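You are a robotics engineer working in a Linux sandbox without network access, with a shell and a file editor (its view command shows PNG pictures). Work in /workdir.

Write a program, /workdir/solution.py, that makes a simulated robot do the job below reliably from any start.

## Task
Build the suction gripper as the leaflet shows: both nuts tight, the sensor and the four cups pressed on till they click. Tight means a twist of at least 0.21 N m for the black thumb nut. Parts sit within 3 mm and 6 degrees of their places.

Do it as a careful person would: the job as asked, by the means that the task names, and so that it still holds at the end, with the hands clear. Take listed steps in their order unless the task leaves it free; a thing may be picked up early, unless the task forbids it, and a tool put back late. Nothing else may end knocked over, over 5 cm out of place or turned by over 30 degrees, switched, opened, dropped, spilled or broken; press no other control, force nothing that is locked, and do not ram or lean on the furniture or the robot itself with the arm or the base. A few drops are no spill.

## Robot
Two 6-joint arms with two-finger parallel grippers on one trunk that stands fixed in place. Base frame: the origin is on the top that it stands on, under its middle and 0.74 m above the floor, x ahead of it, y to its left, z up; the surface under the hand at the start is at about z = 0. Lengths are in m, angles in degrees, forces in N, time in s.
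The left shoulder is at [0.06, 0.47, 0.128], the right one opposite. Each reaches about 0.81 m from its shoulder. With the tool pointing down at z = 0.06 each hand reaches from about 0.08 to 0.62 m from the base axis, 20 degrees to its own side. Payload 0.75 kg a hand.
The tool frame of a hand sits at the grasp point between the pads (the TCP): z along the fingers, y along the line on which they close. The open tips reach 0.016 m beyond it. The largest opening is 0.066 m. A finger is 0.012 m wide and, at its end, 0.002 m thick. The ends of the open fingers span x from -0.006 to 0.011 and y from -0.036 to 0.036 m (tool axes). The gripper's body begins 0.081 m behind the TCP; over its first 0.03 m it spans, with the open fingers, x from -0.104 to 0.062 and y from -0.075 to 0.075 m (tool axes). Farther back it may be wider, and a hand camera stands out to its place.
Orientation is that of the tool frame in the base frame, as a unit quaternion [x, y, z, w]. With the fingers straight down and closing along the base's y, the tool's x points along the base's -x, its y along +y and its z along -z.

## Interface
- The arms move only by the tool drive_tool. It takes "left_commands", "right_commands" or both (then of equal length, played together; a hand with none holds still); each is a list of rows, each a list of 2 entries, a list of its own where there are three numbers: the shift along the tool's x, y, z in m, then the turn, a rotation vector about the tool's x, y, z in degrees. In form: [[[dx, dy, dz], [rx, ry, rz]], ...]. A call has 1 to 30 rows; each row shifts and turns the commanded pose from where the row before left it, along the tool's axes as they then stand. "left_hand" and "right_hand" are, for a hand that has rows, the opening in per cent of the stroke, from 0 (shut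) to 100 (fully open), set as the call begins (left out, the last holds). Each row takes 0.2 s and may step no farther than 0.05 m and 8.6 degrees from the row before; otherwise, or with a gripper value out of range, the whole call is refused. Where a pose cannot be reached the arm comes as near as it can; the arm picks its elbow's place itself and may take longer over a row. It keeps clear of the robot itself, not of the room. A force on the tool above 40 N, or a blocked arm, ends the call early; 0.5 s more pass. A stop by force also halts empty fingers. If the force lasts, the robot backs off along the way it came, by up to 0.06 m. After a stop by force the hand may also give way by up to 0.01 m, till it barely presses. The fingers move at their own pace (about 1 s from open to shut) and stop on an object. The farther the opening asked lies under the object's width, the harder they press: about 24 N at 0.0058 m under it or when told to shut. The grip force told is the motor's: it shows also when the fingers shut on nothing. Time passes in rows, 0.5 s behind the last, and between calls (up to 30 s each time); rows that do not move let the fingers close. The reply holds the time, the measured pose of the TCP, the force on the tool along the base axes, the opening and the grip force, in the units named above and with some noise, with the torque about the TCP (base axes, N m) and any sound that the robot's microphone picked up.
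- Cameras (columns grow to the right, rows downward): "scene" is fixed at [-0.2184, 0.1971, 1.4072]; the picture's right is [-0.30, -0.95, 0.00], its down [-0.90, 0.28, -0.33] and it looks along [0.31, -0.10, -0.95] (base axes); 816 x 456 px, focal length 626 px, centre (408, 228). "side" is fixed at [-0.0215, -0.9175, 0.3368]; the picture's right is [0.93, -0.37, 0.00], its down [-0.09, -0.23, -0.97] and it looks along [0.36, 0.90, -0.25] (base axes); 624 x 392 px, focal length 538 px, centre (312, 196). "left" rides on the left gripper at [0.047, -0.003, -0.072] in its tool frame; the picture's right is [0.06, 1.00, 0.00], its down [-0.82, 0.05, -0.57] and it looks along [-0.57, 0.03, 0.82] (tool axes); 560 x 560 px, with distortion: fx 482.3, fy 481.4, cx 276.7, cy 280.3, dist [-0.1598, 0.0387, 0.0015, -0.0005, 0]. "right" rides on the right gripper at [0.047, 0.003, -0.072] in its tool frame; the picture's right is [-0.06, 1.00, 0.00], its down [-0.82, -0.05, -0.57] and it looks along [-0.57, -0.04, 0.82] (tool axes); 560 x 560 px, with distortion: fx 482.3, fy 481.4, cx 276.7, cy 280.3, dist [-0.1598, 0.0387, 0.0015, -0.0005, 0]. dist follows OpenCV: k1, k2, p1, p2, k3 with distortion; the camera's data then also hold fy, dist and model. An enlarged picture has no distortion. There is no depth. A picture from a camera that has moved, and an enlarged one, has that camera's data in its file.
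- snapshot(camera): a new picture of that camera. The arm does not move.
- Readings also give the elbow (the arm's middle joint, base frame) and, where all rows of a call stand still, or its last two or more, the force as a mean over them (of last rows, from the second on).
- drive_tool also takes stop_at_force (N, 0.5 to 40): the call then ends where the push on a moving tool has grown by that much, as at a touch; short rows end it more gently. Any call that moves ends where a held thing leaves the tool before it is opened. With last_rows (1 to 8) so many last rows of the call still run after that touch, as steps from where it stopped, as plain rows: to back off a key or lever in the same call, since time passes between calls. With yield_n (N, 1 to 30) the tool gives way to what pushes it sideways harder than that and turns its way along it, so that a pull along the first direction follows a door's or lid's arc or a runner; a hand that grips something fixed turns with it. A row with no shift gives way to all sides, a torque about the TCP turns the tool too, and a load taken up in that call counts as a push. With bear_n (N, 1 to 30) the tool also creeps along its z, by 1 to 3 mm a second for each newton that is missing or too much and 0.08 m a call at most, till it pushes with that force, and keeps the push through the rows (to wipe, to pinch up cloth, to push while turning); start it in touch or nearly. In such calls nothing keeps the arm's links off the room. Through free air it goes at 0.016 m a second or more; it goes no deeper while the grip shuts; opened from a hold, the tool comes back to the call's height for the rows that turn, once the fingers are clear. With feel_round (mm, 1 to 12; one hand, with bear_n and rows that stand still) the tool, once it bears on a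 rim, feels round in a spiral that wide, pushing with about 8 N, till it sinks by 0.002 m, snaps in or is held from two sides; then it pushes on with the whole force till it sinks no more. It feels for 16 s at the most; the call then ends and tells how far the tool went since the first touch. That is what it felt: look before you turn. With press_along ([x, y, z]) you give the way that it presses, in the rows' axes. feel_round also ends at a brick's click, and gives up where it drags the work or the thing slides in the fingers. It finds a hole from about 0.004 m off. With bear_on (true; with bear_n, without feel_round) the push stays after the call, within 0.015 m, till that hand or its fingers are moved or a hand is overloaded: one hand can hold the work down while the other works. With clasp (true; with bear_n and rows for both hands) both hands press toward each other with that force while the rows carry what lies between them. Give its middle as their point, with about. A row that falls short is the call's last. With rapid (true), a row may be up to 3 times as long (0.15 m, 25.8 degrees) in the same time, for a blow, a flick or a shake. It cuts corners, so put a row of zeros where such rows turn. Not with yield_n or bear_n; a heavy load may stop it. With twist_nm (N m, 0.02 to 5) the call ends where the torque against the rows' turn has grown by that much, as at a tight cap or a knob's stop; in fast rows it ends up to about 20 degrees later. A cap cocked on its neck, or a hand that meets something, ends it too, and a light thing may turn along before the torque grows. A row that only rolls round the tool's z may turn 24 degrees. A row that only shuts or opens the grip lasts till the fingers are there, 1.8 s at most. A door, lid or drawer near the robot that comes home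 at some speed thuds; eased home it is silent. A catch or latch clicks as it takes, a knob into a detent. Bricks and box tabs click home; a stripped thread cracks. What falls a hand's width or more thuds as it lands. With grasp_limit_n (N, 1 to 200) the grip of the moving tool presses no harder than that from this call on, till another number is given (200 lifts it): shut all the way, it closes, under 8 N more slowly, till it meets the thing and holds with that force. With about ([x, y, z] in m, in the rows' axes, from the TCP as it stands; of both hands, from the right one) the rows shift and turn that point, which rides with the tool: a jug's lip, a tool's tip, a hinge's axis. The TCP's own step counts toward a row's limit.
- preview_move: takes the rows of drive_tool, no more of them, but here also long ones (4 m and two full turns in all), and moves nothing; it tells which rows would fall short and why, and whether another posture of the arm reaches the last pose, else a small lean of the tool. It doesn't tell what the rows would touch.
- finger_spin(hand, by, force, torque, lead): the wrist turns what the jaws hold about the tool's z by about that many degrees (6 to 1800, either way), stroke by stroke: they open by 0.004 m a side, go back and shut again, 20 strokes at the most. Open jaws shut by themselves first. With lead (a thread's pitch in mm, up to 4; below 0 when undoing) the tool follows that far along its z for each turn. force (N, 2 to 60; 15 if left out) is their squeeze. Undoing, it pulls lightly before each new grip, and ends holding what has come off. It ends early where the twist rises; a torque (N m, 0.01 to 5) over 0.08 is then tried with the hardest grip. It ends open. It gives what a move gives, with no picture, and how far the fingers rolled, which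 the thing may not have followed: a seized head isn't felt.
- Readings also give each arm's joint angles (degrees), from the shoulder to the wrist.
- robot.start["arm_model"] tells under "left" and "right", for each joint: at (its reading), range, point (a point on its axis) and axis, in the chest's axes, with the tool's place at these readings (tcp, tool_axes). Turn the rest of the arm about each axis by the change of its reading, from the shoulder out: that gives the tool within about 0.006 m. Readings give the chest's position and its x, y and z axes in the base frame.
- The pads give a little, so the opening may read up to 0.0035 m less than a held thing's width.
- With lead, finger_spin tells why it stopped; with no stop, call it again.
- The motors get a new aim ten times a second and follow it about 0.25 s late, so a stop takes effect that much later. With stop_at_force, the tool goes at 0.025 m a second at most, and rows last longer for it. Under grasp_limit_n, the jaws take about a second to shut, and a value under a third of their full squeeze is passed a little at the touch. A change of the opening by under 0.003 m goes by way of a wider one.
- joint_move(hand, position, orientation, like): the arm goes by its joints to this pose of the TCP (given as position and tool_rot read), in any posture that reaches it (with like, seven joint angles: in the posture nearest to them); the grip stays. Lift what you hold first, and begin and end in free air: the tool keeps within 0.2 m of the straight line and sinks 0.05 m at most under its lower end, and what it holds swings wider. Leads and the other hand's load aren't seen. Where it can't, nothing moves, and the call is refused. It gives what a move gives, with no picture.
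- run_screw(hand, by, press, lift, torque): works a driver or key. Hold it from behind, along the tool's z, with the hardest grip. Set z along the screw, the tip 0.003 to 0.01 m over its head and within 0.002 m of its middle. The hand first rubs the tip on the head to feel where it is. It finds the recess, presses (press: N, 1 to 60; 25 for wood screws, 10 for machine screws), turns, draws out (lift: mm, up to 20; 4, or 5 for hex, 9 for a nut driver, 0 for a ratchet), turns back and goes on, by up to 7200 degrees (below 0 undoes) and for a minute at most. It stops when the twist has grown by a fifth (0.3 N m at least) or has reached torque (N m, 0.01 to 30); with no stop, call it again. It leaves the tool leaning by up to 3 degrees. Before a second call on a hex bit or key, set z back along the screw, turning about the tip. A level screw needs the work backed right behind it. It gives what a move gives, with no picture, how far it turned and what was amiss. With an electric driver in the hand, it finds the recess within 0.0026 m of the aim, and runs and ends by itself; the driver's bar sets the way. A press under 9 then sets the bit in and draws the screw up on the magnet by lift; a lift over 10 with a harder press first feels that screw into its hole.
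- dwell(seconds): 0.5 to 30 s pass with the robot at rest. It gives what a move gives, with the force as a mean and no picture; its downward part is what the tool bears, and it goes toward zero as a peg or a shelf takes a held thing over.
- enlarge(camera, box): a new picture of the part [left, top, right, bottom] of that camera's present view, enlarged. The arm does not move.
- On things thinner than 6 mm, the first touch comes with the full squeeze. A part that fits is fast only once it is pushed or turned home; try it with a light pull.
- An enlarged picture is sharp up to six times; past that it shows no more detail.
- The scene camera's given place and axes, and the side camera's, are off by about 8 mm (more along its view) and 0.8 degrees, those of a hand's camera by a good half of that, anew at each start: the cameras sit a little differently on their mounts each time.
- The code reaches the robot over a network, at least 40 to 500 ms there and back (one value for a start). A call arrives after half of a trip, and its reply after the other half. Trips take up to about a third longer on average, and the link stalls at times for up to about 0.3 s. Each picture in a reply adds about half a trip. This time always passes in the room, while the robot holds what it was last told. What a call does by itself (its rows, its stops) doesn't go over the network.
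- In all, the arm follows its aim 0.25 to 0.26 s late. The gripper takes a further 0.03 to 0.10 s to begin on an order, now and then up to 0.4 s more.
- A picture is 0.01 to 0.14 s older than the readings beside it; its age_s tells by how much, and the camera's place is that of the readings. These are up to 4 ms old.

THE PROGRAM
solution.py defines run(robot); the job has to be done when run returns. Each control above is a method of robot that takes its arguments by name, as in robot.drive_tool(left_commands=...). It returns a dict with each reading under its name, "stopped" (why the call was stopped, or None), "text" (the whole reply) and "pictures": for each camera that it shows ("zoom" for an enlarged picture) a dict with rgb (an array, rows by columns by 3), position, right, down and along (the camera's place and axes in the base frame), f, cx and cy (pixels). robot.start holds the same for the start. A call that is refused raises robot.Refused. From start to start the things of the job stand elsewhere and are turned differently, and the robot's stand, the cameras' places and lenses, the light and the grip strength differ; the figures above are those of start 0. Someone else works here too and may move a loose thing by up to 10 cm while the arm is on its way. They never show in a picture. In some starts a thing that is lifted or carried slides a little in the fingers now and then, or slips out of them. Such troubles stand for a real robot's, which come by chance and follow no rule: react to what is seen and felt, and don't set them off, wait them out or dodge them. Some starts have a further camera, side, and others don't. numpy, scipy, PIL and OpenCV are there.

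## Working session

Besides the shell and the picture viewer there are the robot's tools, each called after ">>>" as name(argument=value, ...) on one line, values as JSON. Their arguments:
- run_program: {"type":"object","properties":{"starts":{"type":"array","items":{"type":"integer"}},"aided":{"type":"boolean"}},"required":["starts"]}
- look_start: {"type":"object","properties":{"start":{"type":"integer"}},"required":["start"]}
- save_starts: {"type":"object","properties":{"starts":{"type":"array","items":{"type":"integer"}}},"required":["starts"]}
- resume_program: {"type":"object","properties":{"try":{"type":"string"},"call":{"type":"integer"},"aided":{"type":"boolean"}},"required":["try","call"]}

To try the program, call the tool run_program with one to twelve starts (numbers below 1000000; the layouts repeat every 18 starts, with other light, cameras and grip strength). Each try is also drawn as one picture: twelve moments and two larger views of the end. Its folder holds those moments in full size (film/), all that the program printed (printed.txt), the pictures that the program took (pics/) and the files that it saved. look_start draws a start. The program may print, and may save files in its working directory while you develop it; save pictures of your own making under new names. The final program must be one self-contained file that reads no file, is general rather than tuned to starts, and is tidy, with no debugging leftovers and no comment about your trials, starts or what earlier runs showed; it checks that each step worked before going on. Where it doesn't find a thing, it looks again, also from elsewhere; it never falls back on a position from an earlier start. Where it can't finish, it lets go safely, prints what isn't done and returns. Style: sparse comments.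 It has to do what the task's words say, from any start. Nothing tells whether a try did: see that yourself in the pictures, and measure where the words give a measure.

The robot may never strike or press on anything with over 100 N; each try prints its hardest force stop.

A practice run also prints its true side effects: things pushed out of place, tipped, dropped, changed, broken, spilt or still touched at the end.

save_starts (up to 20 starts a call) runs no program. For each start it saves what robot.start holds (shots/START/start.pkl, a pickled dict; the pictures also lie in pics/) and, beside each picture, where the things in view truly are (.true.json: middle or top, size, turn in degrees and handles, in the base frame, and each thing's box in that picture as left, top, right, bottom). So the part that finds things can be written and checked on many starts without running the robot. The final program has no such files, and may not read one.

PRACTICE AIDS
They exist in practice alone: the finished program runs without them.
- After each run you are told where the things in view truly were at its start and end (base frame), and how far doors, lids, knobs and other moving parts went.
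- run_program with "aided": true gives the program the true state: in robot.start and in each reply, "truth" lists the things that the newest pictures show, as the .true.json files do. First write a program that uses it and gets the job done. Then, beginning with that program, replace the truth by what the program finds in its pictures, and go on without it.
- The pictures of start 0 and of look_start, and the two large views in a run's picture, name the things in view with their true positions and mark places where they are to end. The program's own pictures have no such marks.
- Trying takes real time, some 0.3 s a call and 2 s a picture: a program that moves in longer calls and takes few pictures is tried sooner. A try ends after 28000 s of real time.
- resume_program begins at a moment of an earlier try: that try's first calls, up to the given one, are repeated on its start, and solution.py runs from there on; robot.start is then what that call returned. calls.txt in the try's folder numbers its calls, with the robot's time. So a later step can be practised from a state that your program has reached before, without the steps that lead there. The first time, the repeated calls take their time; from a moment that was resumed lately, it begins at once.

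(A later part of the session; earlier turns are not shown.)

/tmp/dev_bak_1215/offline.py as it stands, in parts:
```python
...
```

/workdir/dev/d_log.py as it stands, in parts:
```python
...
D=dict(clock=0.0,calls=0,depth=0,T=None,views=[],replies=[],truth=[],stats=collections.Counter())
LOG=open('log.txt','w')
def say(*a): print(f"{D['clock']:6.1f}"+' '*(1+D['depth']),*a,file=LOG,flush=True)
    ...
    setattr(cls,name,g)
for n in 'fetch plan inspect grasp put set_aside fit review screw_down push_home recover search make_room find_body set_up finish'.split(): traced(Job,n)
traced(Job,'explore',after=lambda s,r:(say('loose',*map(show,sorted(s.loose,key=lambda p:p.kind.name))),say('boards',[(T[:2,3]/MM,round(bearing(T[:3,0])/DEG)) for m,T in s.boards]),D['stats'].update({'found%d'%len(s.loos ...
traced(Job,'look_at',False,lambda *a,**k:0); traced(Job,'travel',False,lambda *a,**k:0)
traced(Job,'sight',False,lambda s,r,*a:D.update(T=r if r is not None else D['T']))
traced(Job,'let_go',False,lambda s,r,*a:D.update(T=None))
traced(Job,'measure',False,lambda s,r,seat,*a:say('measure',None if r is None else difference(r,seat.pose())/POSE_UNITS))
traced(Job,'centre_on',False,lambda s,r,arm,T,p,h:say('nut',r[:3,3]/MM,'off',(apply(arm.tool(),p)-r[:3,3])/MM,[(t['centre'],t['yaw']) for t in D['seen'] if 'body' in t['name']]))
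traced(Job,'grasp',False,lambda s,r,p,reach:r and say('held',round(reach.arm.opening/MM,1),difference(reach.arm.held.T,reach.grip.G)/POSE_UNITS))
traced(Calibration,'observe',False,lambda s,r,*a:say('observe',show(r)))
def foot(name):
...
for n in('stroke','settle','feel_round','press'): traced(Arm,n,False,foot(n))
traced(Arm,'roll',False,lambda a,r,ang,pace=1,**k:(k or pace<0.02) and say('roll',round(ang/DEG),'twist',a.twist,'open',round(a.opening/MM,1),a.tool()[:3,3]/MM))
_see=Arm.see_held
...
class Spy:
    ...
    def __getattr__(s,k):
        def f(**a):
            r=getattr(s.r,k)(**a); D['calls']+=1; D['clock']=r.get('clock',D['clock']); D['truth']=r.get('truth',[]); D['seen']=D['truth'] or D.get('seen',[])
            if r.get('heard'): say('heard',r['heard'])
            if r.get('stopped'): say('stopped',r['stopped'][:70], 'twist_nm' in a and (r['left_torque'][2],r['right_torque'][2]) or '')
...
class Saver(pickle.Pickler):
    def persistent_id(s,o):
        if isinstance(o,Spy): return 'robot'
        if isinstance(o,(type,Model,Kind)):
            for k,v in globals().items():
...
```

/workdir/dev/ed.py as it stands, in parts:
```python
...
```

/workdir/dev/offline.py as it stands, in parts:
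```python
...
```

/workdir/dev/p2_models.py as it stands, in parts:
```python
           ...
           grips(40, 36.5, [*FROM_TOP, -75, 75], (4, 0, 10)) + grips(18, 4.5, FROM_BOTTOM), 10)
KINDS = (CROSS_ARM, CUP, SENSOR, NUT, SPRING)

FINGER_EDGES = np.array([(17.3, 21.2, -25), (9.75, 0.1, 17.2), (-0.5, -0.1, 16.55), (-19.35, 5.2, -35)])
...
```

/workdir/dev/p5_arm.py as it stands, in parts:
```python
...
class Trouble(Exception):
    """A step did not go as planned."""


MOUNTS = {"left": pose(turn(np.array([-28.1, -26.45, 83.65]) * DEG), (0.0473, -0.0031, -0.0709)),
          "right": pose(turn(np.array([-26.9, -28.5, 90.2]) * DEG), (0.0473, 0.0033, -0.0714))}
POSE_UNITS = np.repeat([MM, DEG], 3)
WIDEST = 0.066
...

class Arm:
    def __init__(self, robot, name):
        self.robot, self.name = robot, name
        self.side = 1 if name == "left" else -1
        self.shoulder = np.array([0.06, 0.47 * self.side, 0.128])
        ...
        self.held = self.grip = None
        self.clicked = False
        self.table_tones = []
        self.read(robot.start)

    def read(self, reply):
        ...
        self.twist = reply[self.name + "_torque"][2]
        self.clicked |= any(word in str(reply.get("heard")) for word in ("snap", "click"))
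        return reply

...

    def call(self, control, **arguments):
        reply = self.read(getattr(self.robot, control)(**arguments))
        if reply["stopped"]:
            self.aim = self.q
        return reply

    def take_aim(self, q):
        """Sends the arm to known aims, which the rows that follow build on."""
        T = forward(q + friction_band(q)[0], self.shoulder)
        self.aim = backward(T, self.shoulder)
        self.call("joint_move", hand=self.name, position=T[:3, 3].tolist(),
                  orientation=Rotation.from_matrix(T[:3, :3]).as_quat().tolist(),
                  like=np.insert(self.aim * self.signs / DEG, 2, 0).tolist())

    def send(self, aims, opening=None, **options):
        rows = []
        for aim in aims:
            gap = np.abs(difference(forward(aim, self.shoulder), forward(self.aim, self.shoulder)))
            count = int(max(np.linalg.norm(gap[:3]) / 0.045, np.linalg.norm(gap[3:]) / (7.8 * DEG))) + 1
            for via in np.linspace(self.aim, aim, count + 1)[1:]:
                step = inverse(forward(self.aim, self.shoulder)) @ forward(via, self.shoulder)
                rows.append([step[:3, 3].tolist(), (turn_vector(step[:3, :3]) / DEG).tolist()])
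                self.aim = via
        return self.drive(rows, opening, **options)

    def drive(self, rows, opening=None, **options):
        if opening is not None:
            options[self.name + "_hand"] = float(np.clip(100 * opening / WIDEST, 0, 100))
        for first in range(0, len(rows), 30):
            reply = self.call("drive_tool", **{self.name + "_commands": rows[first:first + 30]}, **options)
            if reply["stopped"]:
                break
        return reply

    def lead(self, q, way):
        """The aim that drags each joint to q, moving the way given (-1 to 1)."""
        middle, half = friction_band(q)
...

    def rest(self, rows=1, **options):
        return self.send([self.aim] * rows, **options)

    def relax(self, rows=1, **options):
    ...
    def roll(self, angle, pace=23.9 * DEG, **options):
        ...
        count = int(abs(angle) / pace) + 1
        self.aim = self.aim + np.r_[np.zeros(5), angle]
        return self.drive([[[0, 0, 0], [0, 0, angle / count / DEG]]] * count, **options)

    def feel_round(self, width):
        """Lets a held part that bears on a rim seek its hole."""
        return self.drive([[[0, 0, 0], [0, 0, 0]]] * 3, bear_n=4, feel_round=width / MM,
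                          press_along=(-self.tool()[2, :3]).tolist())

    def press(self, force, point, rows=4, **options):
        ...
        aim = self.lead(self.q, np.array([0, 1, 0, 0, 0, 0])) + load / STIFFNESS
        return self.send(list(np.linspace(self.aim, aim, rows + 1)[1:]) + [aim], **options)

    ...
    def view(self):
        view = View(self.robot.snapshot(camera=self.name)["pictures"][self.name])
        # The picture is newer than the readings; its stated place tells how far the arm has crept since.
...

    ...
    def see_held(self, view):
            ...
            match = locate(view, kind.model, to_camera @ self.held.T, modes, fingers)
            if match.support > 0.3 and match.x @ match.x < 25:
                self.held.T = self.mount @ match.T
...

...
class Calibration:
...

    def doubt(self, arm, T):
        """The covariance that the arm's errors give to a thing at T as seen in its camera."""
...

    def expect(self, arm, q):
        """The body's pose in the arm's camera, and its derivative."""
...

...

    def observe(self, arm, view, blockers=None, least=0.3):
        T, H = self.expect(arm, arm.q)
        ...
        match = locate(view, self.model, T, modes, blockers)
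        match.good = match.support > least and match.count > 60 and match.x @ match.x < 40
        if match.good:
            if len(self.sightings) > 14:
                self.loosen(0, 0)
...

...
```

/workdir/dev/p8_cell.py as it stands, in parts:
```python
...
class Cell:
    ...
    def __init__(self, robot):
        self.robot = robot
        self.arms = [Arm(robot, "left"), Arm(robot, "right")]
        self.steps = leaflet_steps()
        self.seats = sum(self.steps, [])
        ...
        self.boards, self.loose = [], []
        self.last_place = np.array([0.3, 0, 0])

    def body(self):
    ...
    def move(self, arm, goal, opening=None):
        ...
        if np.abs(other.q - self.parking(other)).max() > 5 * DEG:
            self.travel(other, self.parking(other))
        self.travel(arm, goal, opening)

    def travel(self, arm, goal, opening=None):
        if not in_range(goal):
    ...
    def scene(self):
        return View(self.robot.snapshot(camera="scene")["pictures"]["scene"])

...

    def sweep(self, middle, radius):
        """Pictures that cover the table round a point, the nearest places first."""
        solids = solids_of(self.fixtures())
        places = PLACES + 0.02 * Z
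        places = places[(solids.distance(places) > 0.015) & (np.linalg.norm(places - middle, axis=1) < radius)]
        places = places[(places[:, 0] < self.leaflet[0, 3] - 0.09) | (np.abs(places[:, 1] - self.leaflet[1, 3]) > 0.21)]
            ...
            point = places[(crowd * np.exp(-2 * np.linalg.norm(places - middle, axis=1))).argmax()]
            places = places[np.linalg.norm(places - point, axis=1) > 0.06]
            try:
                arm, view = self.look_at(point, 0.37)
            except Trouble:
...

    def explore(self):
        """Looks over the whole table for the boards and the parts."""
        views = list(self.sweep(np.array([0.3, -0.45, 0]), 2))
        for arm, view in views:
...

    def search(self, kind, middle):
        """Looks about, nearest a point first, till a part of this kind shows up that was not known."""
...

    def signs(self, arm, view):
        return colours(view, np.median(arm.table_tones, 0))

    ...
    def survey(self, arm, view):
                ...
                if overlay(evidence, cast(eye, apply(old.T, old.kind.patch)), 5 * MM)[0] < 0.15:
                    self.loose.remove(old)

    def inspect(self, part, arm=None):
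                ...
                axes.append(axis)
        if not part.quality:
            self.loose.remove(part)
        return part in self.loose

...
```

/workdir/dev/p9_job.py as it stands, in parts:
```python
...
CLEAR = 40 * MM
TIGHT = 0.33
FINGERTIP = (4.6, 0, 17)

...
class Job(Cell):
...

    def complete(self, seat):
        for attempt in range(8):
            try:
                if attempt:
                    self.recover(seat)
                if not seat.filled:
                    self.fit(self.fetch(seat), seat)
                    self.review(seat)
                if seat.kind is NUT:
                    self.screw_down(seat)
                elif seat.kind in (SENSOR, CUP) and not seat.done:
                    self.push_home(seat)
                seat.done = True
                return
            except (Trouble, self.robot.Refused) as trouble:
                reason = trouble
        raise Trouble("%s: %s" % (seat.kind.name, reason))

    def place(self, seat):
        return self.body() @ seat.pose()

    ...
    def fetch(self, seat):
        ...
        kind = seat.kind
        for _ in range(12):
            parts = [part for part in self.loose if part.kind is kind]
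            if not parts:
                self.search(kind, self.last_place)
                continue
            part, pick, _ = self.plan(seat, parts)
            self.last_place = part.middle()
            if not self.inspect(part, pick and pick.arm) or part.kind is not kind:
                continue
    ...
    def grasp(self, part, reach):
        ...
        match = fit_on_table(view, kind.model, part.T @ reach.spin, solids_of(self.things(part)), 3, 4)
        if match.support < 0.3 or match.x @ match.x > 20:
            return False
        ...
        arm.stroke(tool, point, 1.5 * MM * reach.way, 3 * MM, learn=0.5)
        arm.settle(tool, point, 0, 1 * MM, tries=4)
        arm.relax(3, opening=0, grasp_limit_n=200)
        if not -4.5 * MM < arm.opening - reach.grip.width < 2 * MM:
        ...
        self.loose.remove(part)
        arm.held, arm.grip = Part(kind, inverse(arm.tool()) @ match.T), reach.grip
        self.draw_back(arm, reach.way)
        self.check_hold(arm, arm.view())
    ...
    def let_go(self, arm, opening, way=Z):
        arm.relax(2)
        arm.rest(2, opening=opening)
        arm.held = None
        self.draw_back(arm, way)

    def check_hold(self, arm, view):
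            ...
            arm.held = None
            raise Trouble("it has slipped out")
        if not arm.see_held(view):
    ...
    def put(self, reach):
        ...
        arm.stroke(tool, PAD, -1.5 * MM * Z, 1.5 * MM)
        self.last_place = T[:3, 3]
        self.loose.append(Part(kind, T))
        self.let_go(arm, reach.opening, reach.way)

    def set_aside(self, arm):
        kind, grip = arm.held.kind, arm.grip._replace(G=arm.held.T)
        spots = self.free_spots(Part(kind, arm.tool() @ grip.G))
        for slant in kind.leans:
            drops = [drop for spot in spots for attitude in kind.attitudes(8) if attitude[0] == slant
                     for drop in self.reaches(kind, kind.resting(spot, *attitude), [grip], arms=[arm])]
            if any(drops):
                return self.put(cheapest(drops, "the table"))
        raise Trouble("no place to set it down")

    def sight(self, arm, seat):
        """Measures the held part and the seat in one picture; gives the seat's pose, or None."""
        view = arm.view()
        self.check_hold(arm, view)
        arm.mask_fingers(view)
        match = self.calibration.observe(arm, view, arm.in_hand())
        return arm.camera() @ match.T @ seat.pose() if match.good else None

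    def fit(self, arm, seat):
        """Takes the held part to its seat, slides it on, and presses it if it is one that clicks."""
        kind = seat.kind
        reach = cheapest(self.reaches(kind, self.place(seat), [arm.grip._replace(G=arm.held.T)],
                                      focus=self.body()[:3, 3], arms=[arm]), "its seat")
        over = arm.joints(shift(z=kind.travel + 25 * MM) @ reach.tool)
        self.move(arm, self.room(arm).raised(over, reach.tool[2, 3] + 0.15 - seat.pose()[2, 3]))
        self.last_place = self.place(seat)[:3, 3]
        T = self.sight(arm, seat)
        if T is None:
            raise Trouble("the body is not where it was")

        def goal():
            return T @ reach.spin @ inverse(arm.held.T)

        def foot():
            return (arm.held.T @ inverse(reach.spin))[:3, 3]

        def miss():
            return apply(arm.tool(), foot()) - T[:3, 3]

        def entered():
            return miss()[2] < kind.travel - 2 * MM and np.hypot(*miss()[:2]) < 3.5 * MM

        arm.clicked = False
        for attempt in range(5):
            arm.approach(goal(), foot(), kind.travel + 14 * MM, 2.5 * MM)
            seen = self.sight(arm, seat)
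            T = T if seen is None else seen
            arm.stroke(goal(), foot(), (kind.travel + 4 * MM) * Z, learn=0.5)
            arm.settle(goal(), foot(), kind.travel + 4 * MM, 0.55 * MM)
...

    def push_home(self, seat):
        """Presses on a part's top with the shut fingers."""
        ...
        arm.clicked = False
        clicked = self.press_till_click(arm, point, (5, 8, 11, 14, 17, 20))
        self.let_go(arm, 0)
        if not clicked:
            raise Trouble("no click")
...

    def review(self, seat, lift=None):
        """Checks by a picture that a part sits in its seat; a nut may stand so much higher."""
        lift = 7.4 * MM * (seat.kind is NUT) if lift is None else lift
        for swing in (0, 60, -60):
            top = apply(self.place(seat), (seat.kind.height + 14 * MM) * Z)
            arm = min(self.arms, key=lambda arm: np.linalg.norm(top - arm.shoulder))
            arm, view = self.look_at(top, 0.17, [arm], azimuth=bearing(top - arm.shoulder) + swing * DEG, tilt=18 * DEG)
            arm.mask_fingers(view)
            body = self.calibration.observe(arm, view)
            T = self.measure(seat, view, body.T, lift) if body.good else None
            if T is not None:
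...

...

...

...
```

```bash
cd /workdir/dev; cp /tmp/rows.pkl /tmp/rows_old.pkl; (time python3 t_parts.py) > /tmp/parts_new.txt 2>&1 &
sleep 3; python3 - <<'E'
from ed import *
# ---- arm
sub('p5_arm.py','''class Arm:
    def __init__(self, robot, name):
        self.robot, self.name = robot, name
''','''class Ear:
    """Counts the parts that have clicked home and not popped off again."""

    def __init__(self):
        self.latched = 0

    def hear(self, reply):
        sounds = str(reply.get("heard"))
        self.latched += sounds.count("snap") + sounds.count("click") - sounds.count("pop")
        return reply


class Arm:
    def __init__(self, robot, ear, name):
        self.robot, self.ear, self.name = robot, ear, name
''')
sub('p5_arm.py','''        self.clicked = False
''','')
sub('p5_arm.py','''        self.clicked |= any(word in str(reply.get("heard")) for word in ("snap", "click"))
''','')
between('p5_arm.py','    def call(self, control','    def take_aim','''    def call(self, control, **arguments):
        reply = self.read(self.ear.hear(getattr(self.robot, control)(**arguments)))
        if reply["stopped"] or "bear_n" in arguments:
            self.aim = None
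        return reply

''')
between('p5_arm.py','    def take_aim','    def drive(','''    def take_aim(self, q):
        """Sends the arm to known aims, which the rows that follow build on."""
        T = forward(q + friction_band(q)[0], self.shoulder)
        aim = backward(T, self.shoulder)
        reply = self.call("joint_move", hand=self.name, position=T[:3, 3].tolist(),
                          orientation=Rotation.from_matrix(T[:3, :3]).as_quat().tolist(),
                          like=np.insert(aim * self.signs / DEG, 2, 0).tolist())
        self.aim = None if reply["stopped"] else aim

    def known_aim(self):
        """The aim, taken anew if a stop or a search has changed it."""
        if self.aim is None:
            self.take_aim(self.q)
        if self.aim is None:
            raise Trouble("the %s arm is blocked" % self.name)
        return self.aim

    def send(self, aims, opening=None, **options):
        rows, last = [], self.known_aim()
        for aim in aims:
            gap = difference(forward(aim, self.shoulder), forward(last, self.shoulder))
            count = int(max(np.linalg.norm(gap[:3]) / 0.045, np.linalg.norm(gap[3:]) / (7.8 * DEG))) + 1
            for via in np.linspace(last, aim, count + 1)[1:]:
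                step = inverse(forward(last, self.shoulder)) @ forward(via, self.shoulder)
                rows.append([step[:3, 3].tolist(), (turn_vector(step[:3, :3]) / DEG).tolist()])
                last = via
        self.aim = last
        return self.drive(rows, opening, **options)

''')
sub('p5_arm.py','''        reply = self.read(self.ear.hear(getattr(self.robot, control)(**arguments)))
        if reply["stopped"] or "bear_n" in arguments:
            self.aim = None
        return reply
''','''        aim, self.aim = self.aim, None
        reply = self.read(self.ear.hear(getattr(self.robot, control)(**arguments)))
        if not reply["stopped"] and "bear_n" not in arguments:
            self.aim = aim
        return reply
''')
sub('p5_arm.py','''    def rest(self, rows=1, **options):
        return self.send([self.aim] * rows, **options)
''','''    def rest(self, rows=1, **options):
        return self.drive([[[0, 0, 0], [0, 0, 0]]] * rows, **options)
''')
sub('p5_arm.py','''        self.aim = self.aim + np.r_[np.zeros(5), angle]
''','''        if self.aim is not None:
            self.aim = self.aim + np.r_[np.zeros(5), angle]
''')
sub('p5_arm.py','''        return self.drive([[[0, 0, 0], [0, 0, 0]]] * 3, bear_n=4, feel_round=width / MM,
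                          press_along=(-self.tool()[2, :3]).tolist())
''','''        return self.rest(3, bear_n=4, feel_round=width / MM, press_along=(-self.tool()[2, :3]).tolist())
''')
sub('p5_arm.py','np.linspace(self.aim, aim, rows + 1)','np.linspace(self.known_aim(), aim, rows + 1)')
sub('p5_arm.py','''View(self.robot.snapshot(camera=self.name)["pictures"][self.name])''','''View(self.ear.hear(self.robot.snapshot(camera=self.name))["pictures"][self.name])''')
sub('p5_arm.py','''            if match.support > 0.3 and match.x @ match.x < 25:''','''            if match.support > 0.27 and match.x @ match.x < 16:''')
between('p5_arm.py','    def doubt(self','    def expect(','')
# ---- cell
sub('p8_cell.py','''        self.robot = robot
        self.arms = [Arm(robot, "left"), Arm(robot, "right")]
''','''        self.robot, self.ear = robot, Ear()
        self.arms = [Arm(robot, self.ear, "left"), Arm(robot, self.ear, "right")]
''')
sub('p8_cell.py','''        self.last_place = np.array([0.3, 0, 0])
''','''        self.last_seen = dict.fromkeys(KINDS, np.array([0.3, 0, 0]))
''')
sub('p8_cell.py','''            self.travel(other, self.parking(other))
        self.travel(arm, goal, opening)
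''','''            self.travel(other, self.parking(other))
        other.aim = None
        self.travel(arm, goal, opening)
''')
sub('p8_cell.py','''View(self.robot.snapshot(camera="scene")["pictures"]["scene"])''','''View(self.ear.hear(self.robot.snapshot(camera="scene"))["pictures"]["scene"])''')
E
grep -n "Cell(\|Arm(" *.py | grep -v "^p[0-9]" | head
```

```text
d_collect.py:21:    c=Cell(R())
data.py:4:    d=pickle.load(open(run+'/data.pkl','rb')); c=Cell(Fake(0)); c.calibration=C=Calibration(c.arms,np.zeros(3)); C.x,C.P=d['x'],d['P']; C.loosen(0,0); c.leaflet=d['leaflet']
x_base.py:15:        s.robot=robot; s.L,s.R=Arm(robot,'left'),Arm(robot,'right'); s.n=0; s.truth=robot.start['truth']
```

```bash
cd /workdir/dev; python3 - <<'E'
from ed import *
f='p9_job.py'
sub(f,'TIGHT = 0.33\n','TIGHT = 0.21\nPINCHED = 26 * MM\n')
between(f,'    def complete(self, seat):','    def place(self','''    def complete(self, seat):
        for attempt in range(7):
            try:
                if attempt:
                    self.recover()
                if not seat.filled:
                    self.fit(self.fetch(seat), seat)
                if seat.kind not in CLICKING or self.unlatched():
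                    self.review(seat)
                if seat.kind is NUT:
                    self.screw_down(seat)
                self.secure(seat)
                seat.done = True
                return
            except (Trouble, self.robot.Refused) as trouble:
                reason = trouble
        raise Hopeless("%s: %s" % (seat.kind.name, reason))

''')
sub(f,'''        for _ in range(12):
            parts = [part for part in self.loose if part.kind is kind]
            if not parts:
                self.search(kind, self.last_place)
                continue
            part, pick, _ = self.plan(seat, parts)
            self.last_place = part.middle()
''','''        for _ in range(9):
            parts = [part for part in self.loose if part.kind is kind] or self.search(kind)
            part, pick, _ = self.plan(seat, parts)
''')
sub(f,'match.support < 0.3 or match.x @ match.x > 20','match.support < 0.26 or match.x @ match.x > 20')
sub(f,'''        arm.settle(tool, point, 0, 1 * MM, tries=4)
''','''        if np.linalg.norm(arm.settle(tool, point, 0, 1 * MM, tries=4)) > 4.5 * MM:
            self.draw_back(arm, reach.way)
            raise Trouble("something is in the way of the fingers")
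''')
sub(f,'''        arm.held, arm.grip = Part(kind, inverse(arm.tool()) @ match.T), reach.grip
''','''        # The closing fingers centre the part and square it between them.
        error = shift(*-point) @ inverse(arm.tool()) @ tool @ shift(*point)
        arm.held = Part(kind, nudge(reach.grip.G, difference(error, np.eye(4)) * (1, 0, 1, 0, 1, 0), point))
        arm.grip = reach.grip
''')
sub(f,'''        arm.relax(2)
        arm.rest(2, opening=opening)
''','''        arm.rest(2, opening=opening)
''')
sub(f,'''            arm.held = None
            raise Trouble("it has slipped out")''','''            raise Trouble("it has slipped out")''')
sub(f,'''        self.last_place = T[:3, 3]
''','')
between(f,'    def set_aside(self','    def push_home(','''    def set_aside(self, arm):
        kind = arm.held.kind
        spots = self.free_spots(Part(kind, arm.tool() @ arm.held.T))
        for arm.held.T, slant in itertools.product((arm.held.T, arm.grip.G), kind.leans):
            drops = [drop for spot in spots for attitude in kind.attitudes(8) if attitude[0] == slant
                     for drop in self.reaches(kind, kind.resting(spot, *attitude), [arm.grip._replace(G=arm.held.T)], arms=[arm])]
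            if any(drops):
                return self.put(cheapest(drops, "the table"))
        raise Trouble("no place to set it down")

    def sight(self, arm, seat, free=True):
        """Measures the held part and the seat in one picture; gives the seat's pose, or None."""
        view = arm.view()
        self.check_hold(arm, view)
        arm.mask_fingers(view)
        match = self.calibration.observe(arm, view, arm.in_hand(), learn=free)
        return arm.camera() @ match.T @ seat.pose() if match.good else None

    def fit(self, arm, seat):
        """Takes the held part to its seat, slides it on, and presses it if it is one that clicks."""
        kind, latched = seat.kind, self.ear.latched
        reach = cheapest(self.reaches(kind, self.place(seat), [arm.grip._replace(G=arm.held.T)],
                                      focus=self.body()[:3, 3], arms=[arm]), "its seat")
        over = arm.joints(shift(z=kind.travel + 25 * MM) @ reach.tool)
        self.move(arm, self.room(arm).raised(over, reach.tool[2, 3] + 0.15 - seat.pose()[2, 3]))
        self.calibration.loosen(1 * MM, 0.7 * DEG)
        T = self.sight(arm, seat)
        if T is None:
            raise Trouble("the body is not where it was")

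        def look(free):
            seen = self.sight(arm, seat, free)
            T[:] = T if seen is None else seen

        def goal(height=0.0):
            return shift(z=height) @ T @ reach.spin @ inverse(arm.held.T)

        def foot():
            return (arm.held.T @ inverse(reach.spin))[:3, 3]

        def miss():
            return apply(arm.tool(), foot()) - T[:3, 3]

        def reached(depth):
            return self.ear.latched > latched or miss()[2] < kind.travel - depth and np.hypot(*miss()[:2]) < 3.2 * MM

        def sink(depth, least):
            if not reached(least):
                arm.stroke(goal(), foot(), (kind.travel - depth) * Z, 1.5 * MM)
                if kind is SPRING:
                    look(False)
            if not reached(least):
                arm.feel_round(4 * MM)
                if self.ear.latched == latched:
                    look(False)
            return reached(least)

        upright_at = 27 * MM * (kind is SPRING)
        for _ in range(5):
            arm.approach(goal(upright_at), foot(), kind.travel - upright_at + 14 * MM, 2.5 * MM)
            look(True)
            arm.stroke(goal(), foot(), (kind.travel + 4 * MM) * Z, learn=0.5)
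            arm.settle(goal(), foot(), kind.travel + 4 * MM, 0.55 * MM)
            if sink(6 * MM, 2 * MM) and (kind is not SPRING or sink(18 * MM, 12 * MM)):
                break
            self.draw_back(arm, length=max(kind.travel - miss()[2], 0) + 18 * MM)
        else:
            raise Trouble("it does not go on")
        if kind is not NUT and self.ear.latched == latched:
            arm.stroke(goal(), foot(), (2 if kind is SPRING else -2) * MM * Z, 2 * MM)
        if kind is CROSS_ARM:
            for angle in (2, -2, 3.5, -3.5):
                if miss()[2] > 2.5 * MM:
                    arm.stroke(nudge(goal(), np.r_[0, 0, 0, Z * angle * DEG], T[:3, 3]), foot(), -2 * MM * Z)
        self.fill(seat)
        self.last_seen[kind] = T[:3, 3] * (1, 1, 0)
        if kind in CLICKING:
            self.press_till_click(arm, foot(), (6, 9, 11.5, 14))
        self.let_go(arm, reach.opening)

    def unlatched(self):
        return sum(seat.filled and seat.kind in CLICKING for seat in self.seats) > self.ear.latched

    def press_till_click(self, arm, point, forces):
        latched = self.ear.latched
        for force in forces:
            if self.unlatched() and self.ear.latched == latched:
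                arm.press(force, point)

    def secure(self, seat):
        """Presses on the parts that click, the nearest first, till each one has clicked and stayed."""
        for other in sorted(self.seats, key=lambda other: np.linalg.norm((other.pose() - seat.pose())[:3, 3])):
            if other.filled and other.kind in CLICKING and self.unlatched():
                self.push_home(other)
        if self.unlatched():
            raise Trouble("no click")

''')
sub(f,'''        arm.clicked = False
        clicked = self.press_till_click(arm, point, (5, 8, 11, 14, 17, 20))
        self.let_go(arm, 0)
        if not clicked:
            raise Trouble("no click")
''','''        self.press_till_click(arm, point, (5, 8, 11, 14, 17, 20))
        self.draw_back(arm)
''')
between(f,'    def review(self','    def find_body(','''    def review(self, seat, lift=None):
        """Checks by a picture that a part sits in its seat, or so much higher."""
        lift, play = (4 * MM, 6.5) if seat.kind is NUT and lift is None else (0, 5 if seat.kind is SPRING else 3)
        for swing in (0, 60, -60):
            top = apply(self.place(seat), (seat.kind.height + 14 * MM) * Z)
            arm = min(self.arms, key=lambda arm: np.linalg.norm(top - arm.shoulder))
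            arm, view = self.look_at(top, 0.17, [arm], azimuth=bearing(top - arm.shoulder) + swing * DEG, tilt=18 * DEG)
            arm.mask_fingers(view)
            body = self.calibration.observe(arm, view)
            T = self.measure(seat, view, body.T, lift) if body.good else None
            if T is not None:
                miss = np.abs(difference(T, shift(z=lift) @ seat.pose()))
                if (miss < (3, 3, play, 6, 6, 6) * POSE_UNITS).all():
                    if seat.kind is CROSS_ARM:
                        seat.offset = upright(T, seat.offset[2, 3])
                        self.fill(seat)
                    return
        self.fill(seat, False)
        seat.done = False
        raise Trouble("it is not in its seat")

    def centre_on(self, arm, T):
        """Finds the nut near T and brings the tool onto its axis, with the open fingers round its head."""
        view = arm.view()
        arm.mask_fingers(view)
        for across in (1.5, 7):
            match = max((fit_on_table(view, KNOB, pose(about_z(a * DEG), T[:3, 3]), Solids(), across, 6) for a in (0, 15)),
                        key=lambda match: match.score)
            if match.support > 0.35:
                break
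        else:
            raise Trouble("the nut is out of sight")
        point = 11 * MM * Z
        R = turn(np.cross(arm.tool()[:3, 2], -Z)) @ arm.tool()[:3, :3]
        tool = pose(R, match.T[:3, 3] + 10 * MM * Z - R @ point)
        gap = np.abs(difference(tool, arm.tool()))
        if gap[2] > 10 * MM:
            arm.approach(tool, point, 2 * MM, 1 * MM)
        elif (gap > np.repeat([2, 1.2], 3) * POSE_UNITS).any():
            arm.stroke(tool, point, learn=0.5)
        arm.settle(tool, point, 0, 0.8 * MM, 1.5 * MM, tries=5)
        return match.T

    def spin(self, arm, pace, idle):
        """Turns the pinched nut on by one stroke, noting the twist of its free run; tells whether it resists."""
        for _ in range(3):
            reply = arm.roll(min(90 * DEG, 135 * DEG - arm.q[5]), pace, twist_nm=0.12)
            if reply["stopped"] or arm.twist > np.median(idle) + 0.15 or arm.opening < PINCHED:
                return True
            idle.append(arm.twist)
        return False

    def tighten(self, arm, friction):
        """Twists on in small steps; tells whether the nut has borne well over what makes it tight."""
        twists = [0] * 5
        while len(twists) < 27 and arm.opening > PINCHED:
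            arm.roll(1.5 * DEG)
            twists.append(arm.twist - friction)
            if np.mean(twists[-2:]) > 1.45 * TIGHT or np.mean(twists[-6:]) > 1.2 * TIGHT:
                return True
            if len(twists) > 14 and np.mean(twists[-4:]) < 0.3 * TIGHT:
                break
        return False

    def screw_down(self, seat):
        """Spins a nut down stroke by stroke and tightens it."""
        T = shift(z=5 * MM) @ self.place(seat)
        self.fill(seat, False)
        reaches = self.reaches(NUT, T, NUT.grips[:1], focus=self.body()[:3, 3])
        self.fill(seat)
        reach = cheapest(reaches, "the nut")
        arm, loose, idle = reach.arm, 44 * MM, [0.05]
        self.move(arm, np.r_[arm.joints(shift(z=27 * MM) @ reach.tool)[:5], -135 * DEG], loose)
        self.calibration.loosen(4 * MM, 4 * DEG)
        bottom, down = self.place(seat)[2, 3], np.array([0, 1, 0, 0, 0, 0])
        for _ in range(18):
            T = self.centre_on(arm, T)
            rest = T[2, 3] - bottom
            arm.send([arm.lead(arm.q + down * 0.25 * DEG * (rest > 6.9 * MM), down)] * 4, opening=0, grasp_limit_n=200)
            start = arm.q[5]
            if self.spin(arm, (20 if rest > 2.2 * MM else 7) * DEG, idle) and arm.opening > PINCHED:
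                if rest > 3.5 * MM:
                    arm.roll(max(start - arm.q[5], -120 * DEG))
                elif self.tighten(arm, max(np.median(idle), 0.04)):
                    break
            if arm.opening > PINCHED:
                arm.rest(2, opening=loose)
            else:
                self.let_go(arm, loose)
            arm.roll(-45 * DEG * ((arm.q[5] + 160 * DEG) // (45 * DEG)))
        else:
            raise Trouble("the nut does not get tight")
        self.let_go(arm, loose)
        self.review(seat, 0)
        self.review(min(self.steps[0], key=lambda under: abs(under.offset[0, 3] - seat.offset[0, 3])))

    def recover(self):
        """Gets the hands clear and empty, and makes sure where the body stands."""
        for arm in self.arms:
            self.free_hand(arm)
        self.find_body()

    def free_hand(self, arm):
        arm.rest(opening=None if arm.held or arm.opening < 3 * MM else arm.opening + 8 * MM)
        if arm.held and arm.opening < arm.grip.width / 3:
            self.last_seen[arm.held.kind], arm.held = arm.tool()[:3, 3] * (1, 1, 0), None
        if self.room(arm).slack(arm.q, arm.opening) < 10 * MM:
            self.draw_back(arm)
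        if arm.held:
            self.set_aside(arm)

''')
sub(f,'''                if arm.held:
                    self.draw_back(arm)
                    self.set_aside(arm)
''','''                self.free_hand(arm)
''')
sub(f,'''    except (Trouble, robot.Refused) as trouble:
        print("Stopped:"''','''    except (Trouble, Hopeless, robot.Refused) as trouble:
        print("Stopped:"''')
sub('p5_arm.py','''    """A step did not go as planned."""
''','''    """A step did not go as planned."""


class Hopeless(Exception):
    """There is no use in trying again."""
''')
sub('p5_arm.py','def observe(self, arm, view, blockers=None, least=0.3):','def observe(self, arm, view, blockers=None, learn=True):')
sub('p5_arm.py','match.support > least and','match.support > 0.3 and')
sub('p5_arm.py','''        if match.good:
            if len(self.sightings) > 14:''','''        if match.good and learn:
            if len(self.sightings) > 14:''')
sub('p2_models.py','''KINDS = (CROSS_ARM, CUP, SENSOR, NUT, SPRING)
''','''KINDS, CLICKING = (CROSS_ARM, CUP, SENSOR, NUT, SPRING), (SENSOR, CUP)
''')
f='p8_cell.py'
sub(f,'''    def sweep(self, middle, radius):
        """Pictures that cover the table round a point, the nearest places first."""''','''    def sweep(self, middle, distance=0.37, tilt=8 * DEG):
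        """Pictures that cover the table, the places nearest a point first."""''')
sub(f,'''places = places[(solids.distance(places) > 0.015) & (np.linalg.norm(places - middle, axis=1) < radius)]''','''places = places[solids.distance(places) > 0.015]''')
sub(f,'self.look_at(point, 0.37)','self.look_at(point, distance, tilt=tilt)')
sub(f,'self.sweep(np.array([0.3, -0.45, 0]), 2)','self.sweep(np.array([0.3, -0.45, 0]))')
between(f,'    def search(self','    def signs(','''    def search(self, kind):
        """Looks about, from above and then aslant, till parts of this kind show up."""
        for distance, tilt in ((0.35, 8 * DEG), (0.29, 35 * DEG)):
            for arm, view in self.sweep(self.last_seen[kind], distance, tilt):
                self.survey(arm, view)
                for part in [part for part in self.loose if part.kind is kind]:
                    if part in self.loose and self.inspect(part) and part.kind is kind:
                        return [part]
        raise Hopeless("no %s is to be found" % kind.name)

''')
sub(f,'''                    self.loose.remove(old)
''','''                    self.forget(old)

    def forget(self, part):
        self.loose.remove(part)
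        self.last_seen[part.kind] = part.middle()
''')
sub(f,'''        if not part.quality:
            self.loose.remove(part)
''','''        if not part.quality:
            self.forget(part)
''')
E
cat /tmp/parts_new.txt
```

```text
(no output)
```

```bash
cd /workdir/dev; python3 - <<'E'
from ed import *
f='p8_cell.py'
sub(f,'def sweep(self, middle, distance=0.37, tilt=8 * DEG):','def sweep(self, middle, distance=0.37):')
sub(f,'self.look_at(point, distance, tilt=tilt)','self.look_at(point, distance)')
sub(f,'axis=1) > 0.06]','axis=1) > 0.16 * distance]')
sub(f,'''from above and then aslant, till parts of this kind show up."""
        for distance, tilt in ((0.35, 8 * DEG), (0.29, 35 * DEG)):
            for arm, view in self.sweep(self.last_seen[kind], distance, tilt):''','''from afar and then from closer by, till a part of this kind shows up."""
        for distance in (0.34, 0.26):
            for arm, view in self.sweep(self.last_seen[kind], distance):''')
f='p9_job.py'
sub(f,'''    def review(self, seat, lift=None):
        """Checks by a picture that a part sits in its seat, or so much higher."""
        lift, play = (4 * MM, 6.5) if seat.kind is NUT and lift is None else (0, 5 if seat.kind is SPRING else 3)
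''','''    def review(self, seat, screwed=False):
        """Checks by a picture that a part sits in its seat; a nut may stand higher till it is screwed down."""
        lift, play = (4 * MM, 6.5) if seat.kind is NUT and not screwed else (0, 5 if seat.kind is SPRING else 3)
''')
sub(f,'self.review(seat, 0)','self.review(seat, screwed=True)')
sub(f,'''        seat.done = False
''','')
sub(f,'for seat in self.seats if not seat.done)\n        print','for seat in self.seats if not (seat.done and seat.filled))\n        print')
f='d_log.py'
sub(f,"lambda s,r,*a:D.update(T=r if r is not None else D['T'])","lambda s,r,*a,**k:D.update(T=r.copy() if r is not None else D['T'])")
sub(f,"lambda s,r,arm,T,p,h:say('nut',r[:3,3]/MM,'off',(apply(arm.tool(),p)-r[:3,3])/MM,","lambda s,r,arm,T:say('nut',r[:3,3]/MM,'off',(apply(arm.tool(),11*MM*Z)-r[:3,3])/MM,")
sub(f,"lambda s,r,*a:say('observe',show(r))","lambda s,r,*a,**k:say('observe',show(r))")
sub(f,"(k or pace<0.02) and say('roll',round(ang/DEG),'twist',a.twist,'open',round(a.opening/MM,1),a.tool()[:3,3]/MM))","(k or abs(ang)<0.03) and say('r',round(ang/DEG),a.twist,round(a.opening/MM,1)))")
sub(f,"        def f(**a):\n","        def f(**a):\n            if D['clock']>CAP and not D.get('capped'): D['capped']=1; raise Hopeless('CAP')\n")
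sub(f,"LOG=open","CAP=2500\nLOG=open")
sub(f,"find_body set_up finish'","find_body set_up finish tighten'")
sub(f,"if isinstance(o,(type,Model,Kind)):","if isinstance(o,(type,Model,Kind)) and o is not Ear:")
E
sleep 200; cat /tmp/parts_new.txt
```

```text
(no output)
```

```bash
sleep 240; cat /tmp/parts_new.txt; ps aux | grep t_parts | head
```

```text
sweep cross arm ok 57 lean 0 miss 2 fp 0 sup [0.56 0.63 0.7 ]  sc [0.39 0.72 0.88] 
sweep cup ok 96 lean 0 miss 0 fp 1 sup [0.58 0.64 0.75] [0.62 0.62 0.62] sc [0.57 0.85 0.91] [0.41 0.41 0.41]
sweep sensor ok 25 lean 0 miss 0 fp 0 sup [0.45 0.53 0.66]  sc [0.78 0.87 0.92] 
sweep thumb nut ok 47 lean 0 miss 0 fp 0 sup [0.44 0.6  0.67]  sc [0.55 0.75 0.88] 
sweep spring ok 99 lean 0 miss 1 fp 4 sup [0.37 0.51 0.62] [0.38 0.41 0.5 ] sc [0.45 0.63 0.76] [0.44 0.53 0.77]
near cross arm ok 45 lean 0 miss 0 fp 0 sup [0.52 0.58 0.71]  sc [0.45 0.69 0.81] 
near cup ok 80 lean 0 miss 0 fp 0 sup [0.58 0.66 0.77]  sc [0.53 0.91 0.94] 
near sensor ok 14 lean 0 miss 1 fp 0 sup [0.45 0.55 0.62]  sc [0.7  0.91 0.94] 
near thumb nut ok 45 lean 1 miss 0 fp 0 sup [0.49 0.57 0.63]  sc [0.5  0.8  0.87] 
near spring ok 83 lean 0 miss 3 fp 0 sup [0.38 0.46 0.59]  sc [0.53 0.7  0.8 ] 
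time 3.4972891135503783

real	7m54.677s
user	14m36.693s
sys	0m11.981s
agent     5642  0.0  0.0   4320  2664 ?        S    12:29   0:00 grep t_parts
```

```bash
cd /workdir/dev; cat > t3.py <<'E'
from t_find import *
for fn in ('/tmp/rows_old.pkl','/tmp/rows.pkl'):
    rows=pickle.load(open(fn,'rb')); print(fn)
    for tag in('sweep','near'):
        k=SPRING
        R=[r for r in rows if r['tag']==tag and r['kind']==k.name]; ok=[r for r in R if r['t'] and 'miss' not in r]; fp=[r for r in R if not r['t']]
        print(tag,len(ok),np.percentile([r['support'] for r in ok],[5,50,95]))
        for r in R:
            if not r['t'] or 'miss' in r: print('  ',r['run'][-7:],r['i'],'miss' if 'miss' in r else 'fp',(r['mid']/MM).round(),r['t'] and r['t']['tilt'],r.get('support'))
E
python3 t3.py; cat > t_plan2.py <<'E'
from t_find import *
import multiprocessing as mp
def job(run):
    c=prep(run); j=Job(Fake(0)); j.arms,j.calibration,j.leaflet=c.arms,c.calibration,c.leaflet
    j.boards=[(m,pose(about_z((true(c,n)[0]['yaw']+90)*DEG),np.r_[true(c,n)[0]['centre'][:2],0]+c.off)) for m,n in zip(BOARDS,('spring board','cup board'))]
    j.loose=[part_from(t) for t in c.truth if t['name'] in KN]
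    sh=lambda x:x and f"<{x.arm.name[0]} {x.grip.angle/DEG:.0f} c{x.cost:.1f} t{180-lean(x.tool)/DEG:.0f} l{lean(x.tool@x.grip.G)/DEG:.0f}>"
    out=f'== {c.n%18} '
    for step in j.steps[:4]:
        while not all(s.done for s in step):
            stock=[p.middle() for p in j.loose if p.kind is step[0].kind]
            if not stock: return out+'none'
            seat=max((s for s in step if not s.done),key=lambda s:np.linalg.norm(j.place(s)[:3,3]-np.mean(stock,0)))
            part=[p for p in j.loose if p.kind is seat.kind][0]
            for _ in range(4*(seat.kind is SPRING)):
                part,pick,drop=j.plan(seat,[p for p in j.loose if p.kind is seat.kind]); out+=f"{sh(pick)}"+(f'->{sh(drop)} ' if drop else '; ')
                if not drop: break
                part.T=drop.tool@drop.grip.G
            j.loose.remove(part); j.fill(seat); seat.done=True
    return out
for o in mp.Pool(2).imap(job,RUNS): print(o,flush=True)
E
time python3 t_plan2.py
```

```text
/tmp/rows_old.pkl
sweep 100 [0.35 0.49 0.64]
   start19 6 fp [ 391. -283.   25.] None 0.39742281565653265
   start20 6 fp [ 328. -288.   25.] None 0.3733786905786803
   start20 11 fp [281. 362.  19.] None 0.34070216190919866
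   start21 6 fp [ 379. -312.   26.] None 0.36865396727381283
   start22 6 fp [ 337. -234.   25.] None 0.37980403268871105
   start22 6 fp [ 299. -190.   19.] None 0.3613052484909831
   start23 6 fp [ 298. -170.   25.] None 0.429192426766692
   start23 19 fp [ 291. -142.   25.] None 0.38358220845570506
   start25 6 fp [ 357. -225.   25.] None 0.3812704286736246
   start27 6 fp [ 295. -240.   26.] None 0.3997083303372212
   start27 12 fp [ 293. -203.   25.] None 0.3987712803415302
   start27 15 fp [ 296. -242.   26.] None 0.3331292233583662
   start27 16 fp [ 294. -235.   18.] None 0.41122091785216164
   start28 6 fp [ 438. -240.   25.] None 0.41432020333307173
   start31 7 fp [ 432. -223.   25.] None 0.43699402471276133
   start31 9 fp [441. 468.  14.] None 0.3105218649987711
   start34 17 miss [426. 287.  14.] 0 None
   start35 6 fp [ 343. -251.   25.] None 0.3944479551721972
   start35 14 fp [269. 266.  20.] None 0.4375162873946111
   start35 18 fp [ 343. -251.   19.] None 0.3173599862849579
near 87 [0.35 0.46 0.58]
   start20 30 fp [279. 344.  26.] None 0.32678301982187336
   start23 20 fp [ 295. -170.   21.] None 0.3099187224514566
   start23 21 fp [ 292. -168.   24.] None 0.32090805995483696
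   start29 22 fp [ 442. -269.   25.] None 0.35648762889719093
/tmp/rows.pkl
sweep 99 [0.37 0.51 0.62]
   start20 9 fp [287. 362.  19.] None 0.3947918656314758
   start29 20 fp [476.  29.   6.] None 0.5164159074077164
   start31 9 fp [510. 433.  14.] None 0.37723310286456274
   start31 17 miss [356. 482.  14.] 0 None
   start35 14 fp [271. 266.  19.] None 0.4243962395341266
near 83 [0.38 0.46 0.59]
   start20 32 miss [352. 395.   4.] 90 None
   start31 27 miss [309. 284.   4.] 90 None
   start34 27 miss [261. 237.   4.] 90 None
== 1 <l -40 c0.5 t40 l0>; <l -30 c0.3 t30 l0>; <l -30 c0.4 t30 l0>; <l 60 c1.6 t30 l90>-><l 60 c0.9 t60 l0> <l -30 c0.1 t30 l0>; 
== 2 <l -30 c0.2 t30 l0>; <l -30 c0.2 t30 l0>; <l -30 c0.3 t30 l0>; <l 60 c1.3 t30 l90>-><l 60 c0.9 t60 l0> <l -30 c0.2 t30 l0>; 
== 3 <l -30 c0.1 t30 l0>; <l -30 c0.1 t30 l0>; <l -30 c0.2 t30 l0>; <l -30 c0.3 t30 l0>; 
== 4 <l -30 c0.1 t30 l0>; <l -30 c0.1 t30 l0>; <l -30 c0.2 t30 l0>; <l -30 c0.3 t30 l0>; 
== 5 <l -30 c0.1 t30 l0>; <l -30 c0.2 t30 l0>; <l -30 c0.2 t30 l0>; <l -30 c0.4 t30 l0>; 
== 7 <l -30 c0.1 t30 l0>; <l -30 c0.3 t30 l0>; <l -30 c0.3 t30 l0>; <l -30 c0.4 t30 l0>; 
== 9 <l -30 c0.1 t30 l0>; <l -30 c0.1 t30 l0>; <l -30 c0.3 t30 l0>; <l -30 c0.4 t30 l0>; 
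== 10 <l -30 c0.1 t30 l0>; <l -30 c0.2 t30 l0>; <l -30 c0.3 t30 l0>; <l -30 c0.4 t30 l0>; 
== 11 <l -30 c0.1 t30 l0>; <l -30 c0.2 t30 l0>; <l -30 c0.3 t30 l0>; <l -30 c0.4 t30 l0>; 
== 13 <l -30 c0.1 t30 l0>; <l -30 c0.1 t30 l0>; <l -30 c0.3 t30 l0>; <l 60 c2.0 t30 l90>-><l 60 c0.9 t60 l0> <l -30 c0.2 t30 l0>; 
== 16 <l -30 c0.3 t30 l0>; <l -30 c0.4 t30 l0>; <l -30 c0.5 t30 l0>; None; 
== 17 <l -30 c0.1 t30 l0>; <l -30 c0.2 t30 l0>; <l -30 c0.3 t30 l0>; None; 
real	2m59.954s
user	5m33.384s
sys	0m12.352s
```

```bash
cd /workdir/dev; grep -n -A12 "def part_from" offline.py; cat > t3.py <<'E'
from t_find import *
ims=[]
for n,i,mid in ((20,32,(352,395,7)),(31,27,(309,284,7)),(34,27,(261,237,7)),(35,None,None)):
    c=prep(f'/workdir/runs/017_start{n}')
    print(n,[t for t in c.truth if t['name']=='spring' and t['tilt']>45],c.off)
    if i is None: continue
    boards=[(m,pose(about_z((true(c,n)[0]['yaw']+90)*DEG),np.r_[true(c,n)[0]['centre'][:2],0]+c.off)) for m,n in zip(BOARDS,('spring board','cup board'))]
    e,v=c.views[i]; mid=np.array(mid)*MM; px=v.pixels(mid)[0]; print(px)
    sg=colours(v,c.tint[e['arm']]); ev=on_map(v,sg['dark']); sol=sum((m.solids.moved(T) for m,T in boards),c.solids)
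    for kind,slant,T in guesses(v,ev,cast(v.camera[:3,3],mid[None])[0],[NUT,SPRING],boards,sol)[:6]:
        m=fit_on_table(v,kind.model,T,sol); print(kind.name,slant,apply(m.T,kind.middle)/MM,m.support,m.score,overlay(ev, cast(v.camera[:3,3], apply(m.T, kind.patch)), CELL)[0])
    ims+=[cv2.resize(crop(v.rgb,px,70),None,fx=3,fy=3),cv2.resize(crop(np.dstack([np.uint8(sg['dark']*120+128)]*3),px,70),None,fx=3,fy=3)]
sheet(ims[::2]+ims[1::2],'a',3)
E
python3 t3.py
```

```text
6:def part_from(t):
7-    k=KN[t['name']]; T=k.resting(np.array([*t['centre'][:2],t['foot_top_z'][0]]),t['tilt']*DEG,(t['yaw']+(90 if k is CROSS_ARM else 0))*DEG); return Part(k,T)
8-BOARDS=(SPRING_BOARD,CUP_BOARD)
20 [] [-0.01 -0.    0.  ]
[246.35 151.95]
spring 1.5707963267948966 [354.6  385.99   7.98] 0.4188038191529878 0.35265259647492336 0.30844372510910034
spring 1.5707963267948966 [354.11 386.14   8.85] 0.44681897243196633 0.3918103138664715 0.3041040599346161
spring 1.5707963267948966 [357.68 398.98   7.38] 0.29802911234881885 0.260268981217462 0.615736186504364
spring 1.5707963267948966 [353.59 384.03   6.98] 0.25994483951494773 0.1778332537753264 0.28922367095947266
31 [] [0. 0. 0.]
[263.61 165.24]
spring 1.5707963267948966 [309.22 281.4    6.93] 0.3362296508608748 0.31347054656043005 0.5421159863471985
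spring 1.5707963267948966 [308.16 281.89   8.86] 0.3568034288728238 0.3287536851229953 0.5460004806518555
spring 1.5707963267948966 [309.22 285.21   7.54] 0.312680710430204 0.2793071937139582 0.5629129409790039
spring 1.5707963267948966 [308.93 283.22   7.24] 0.18973617450953809 0.18843416811798533 0.5141149759292603
spring 1.5707963267948966 [313.3  286.26   7.58] 0.15960983002917667 0.15111595506916403 0.43187248706817627
spring 1.5707963267948966 [312.04 276.84   8.24] 0.1754958499721827 0.12428608739603716 0.3662601411342621
34 [] [-0.  0.  0.]
[254.63 153.76]
spring 1.5707963267948966 [256.64 239.11   7.65] 0.28131477878793965 0.27145056333296597 0.7337861061096191
spring 1.5707963267948966 [256.76 238.67   6.94] 0.2683692064202567 0.2624792818178635 0.7337861061096191
spring 0.0 [255.42 245.51  13.98] 0.23562678439105147 0.20930363606332217 0.5509576201438904
spring 1.5707963267948966 [260.52 232.71   7.98] 0.2093469256813823 0.1805962921052679 0.49245041608810425
spring 1.5707963267948966 [260.93 233.     8.45] 0.21140606974201231 0.173314901732241 0.484363853931427
spring 1.5707963267948966 [252.98 238.93   6.48] 0.15016487122842556 0.14055206346163077 0.5092401504516602
35 [] [-0.01  0.    0.  ]
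```

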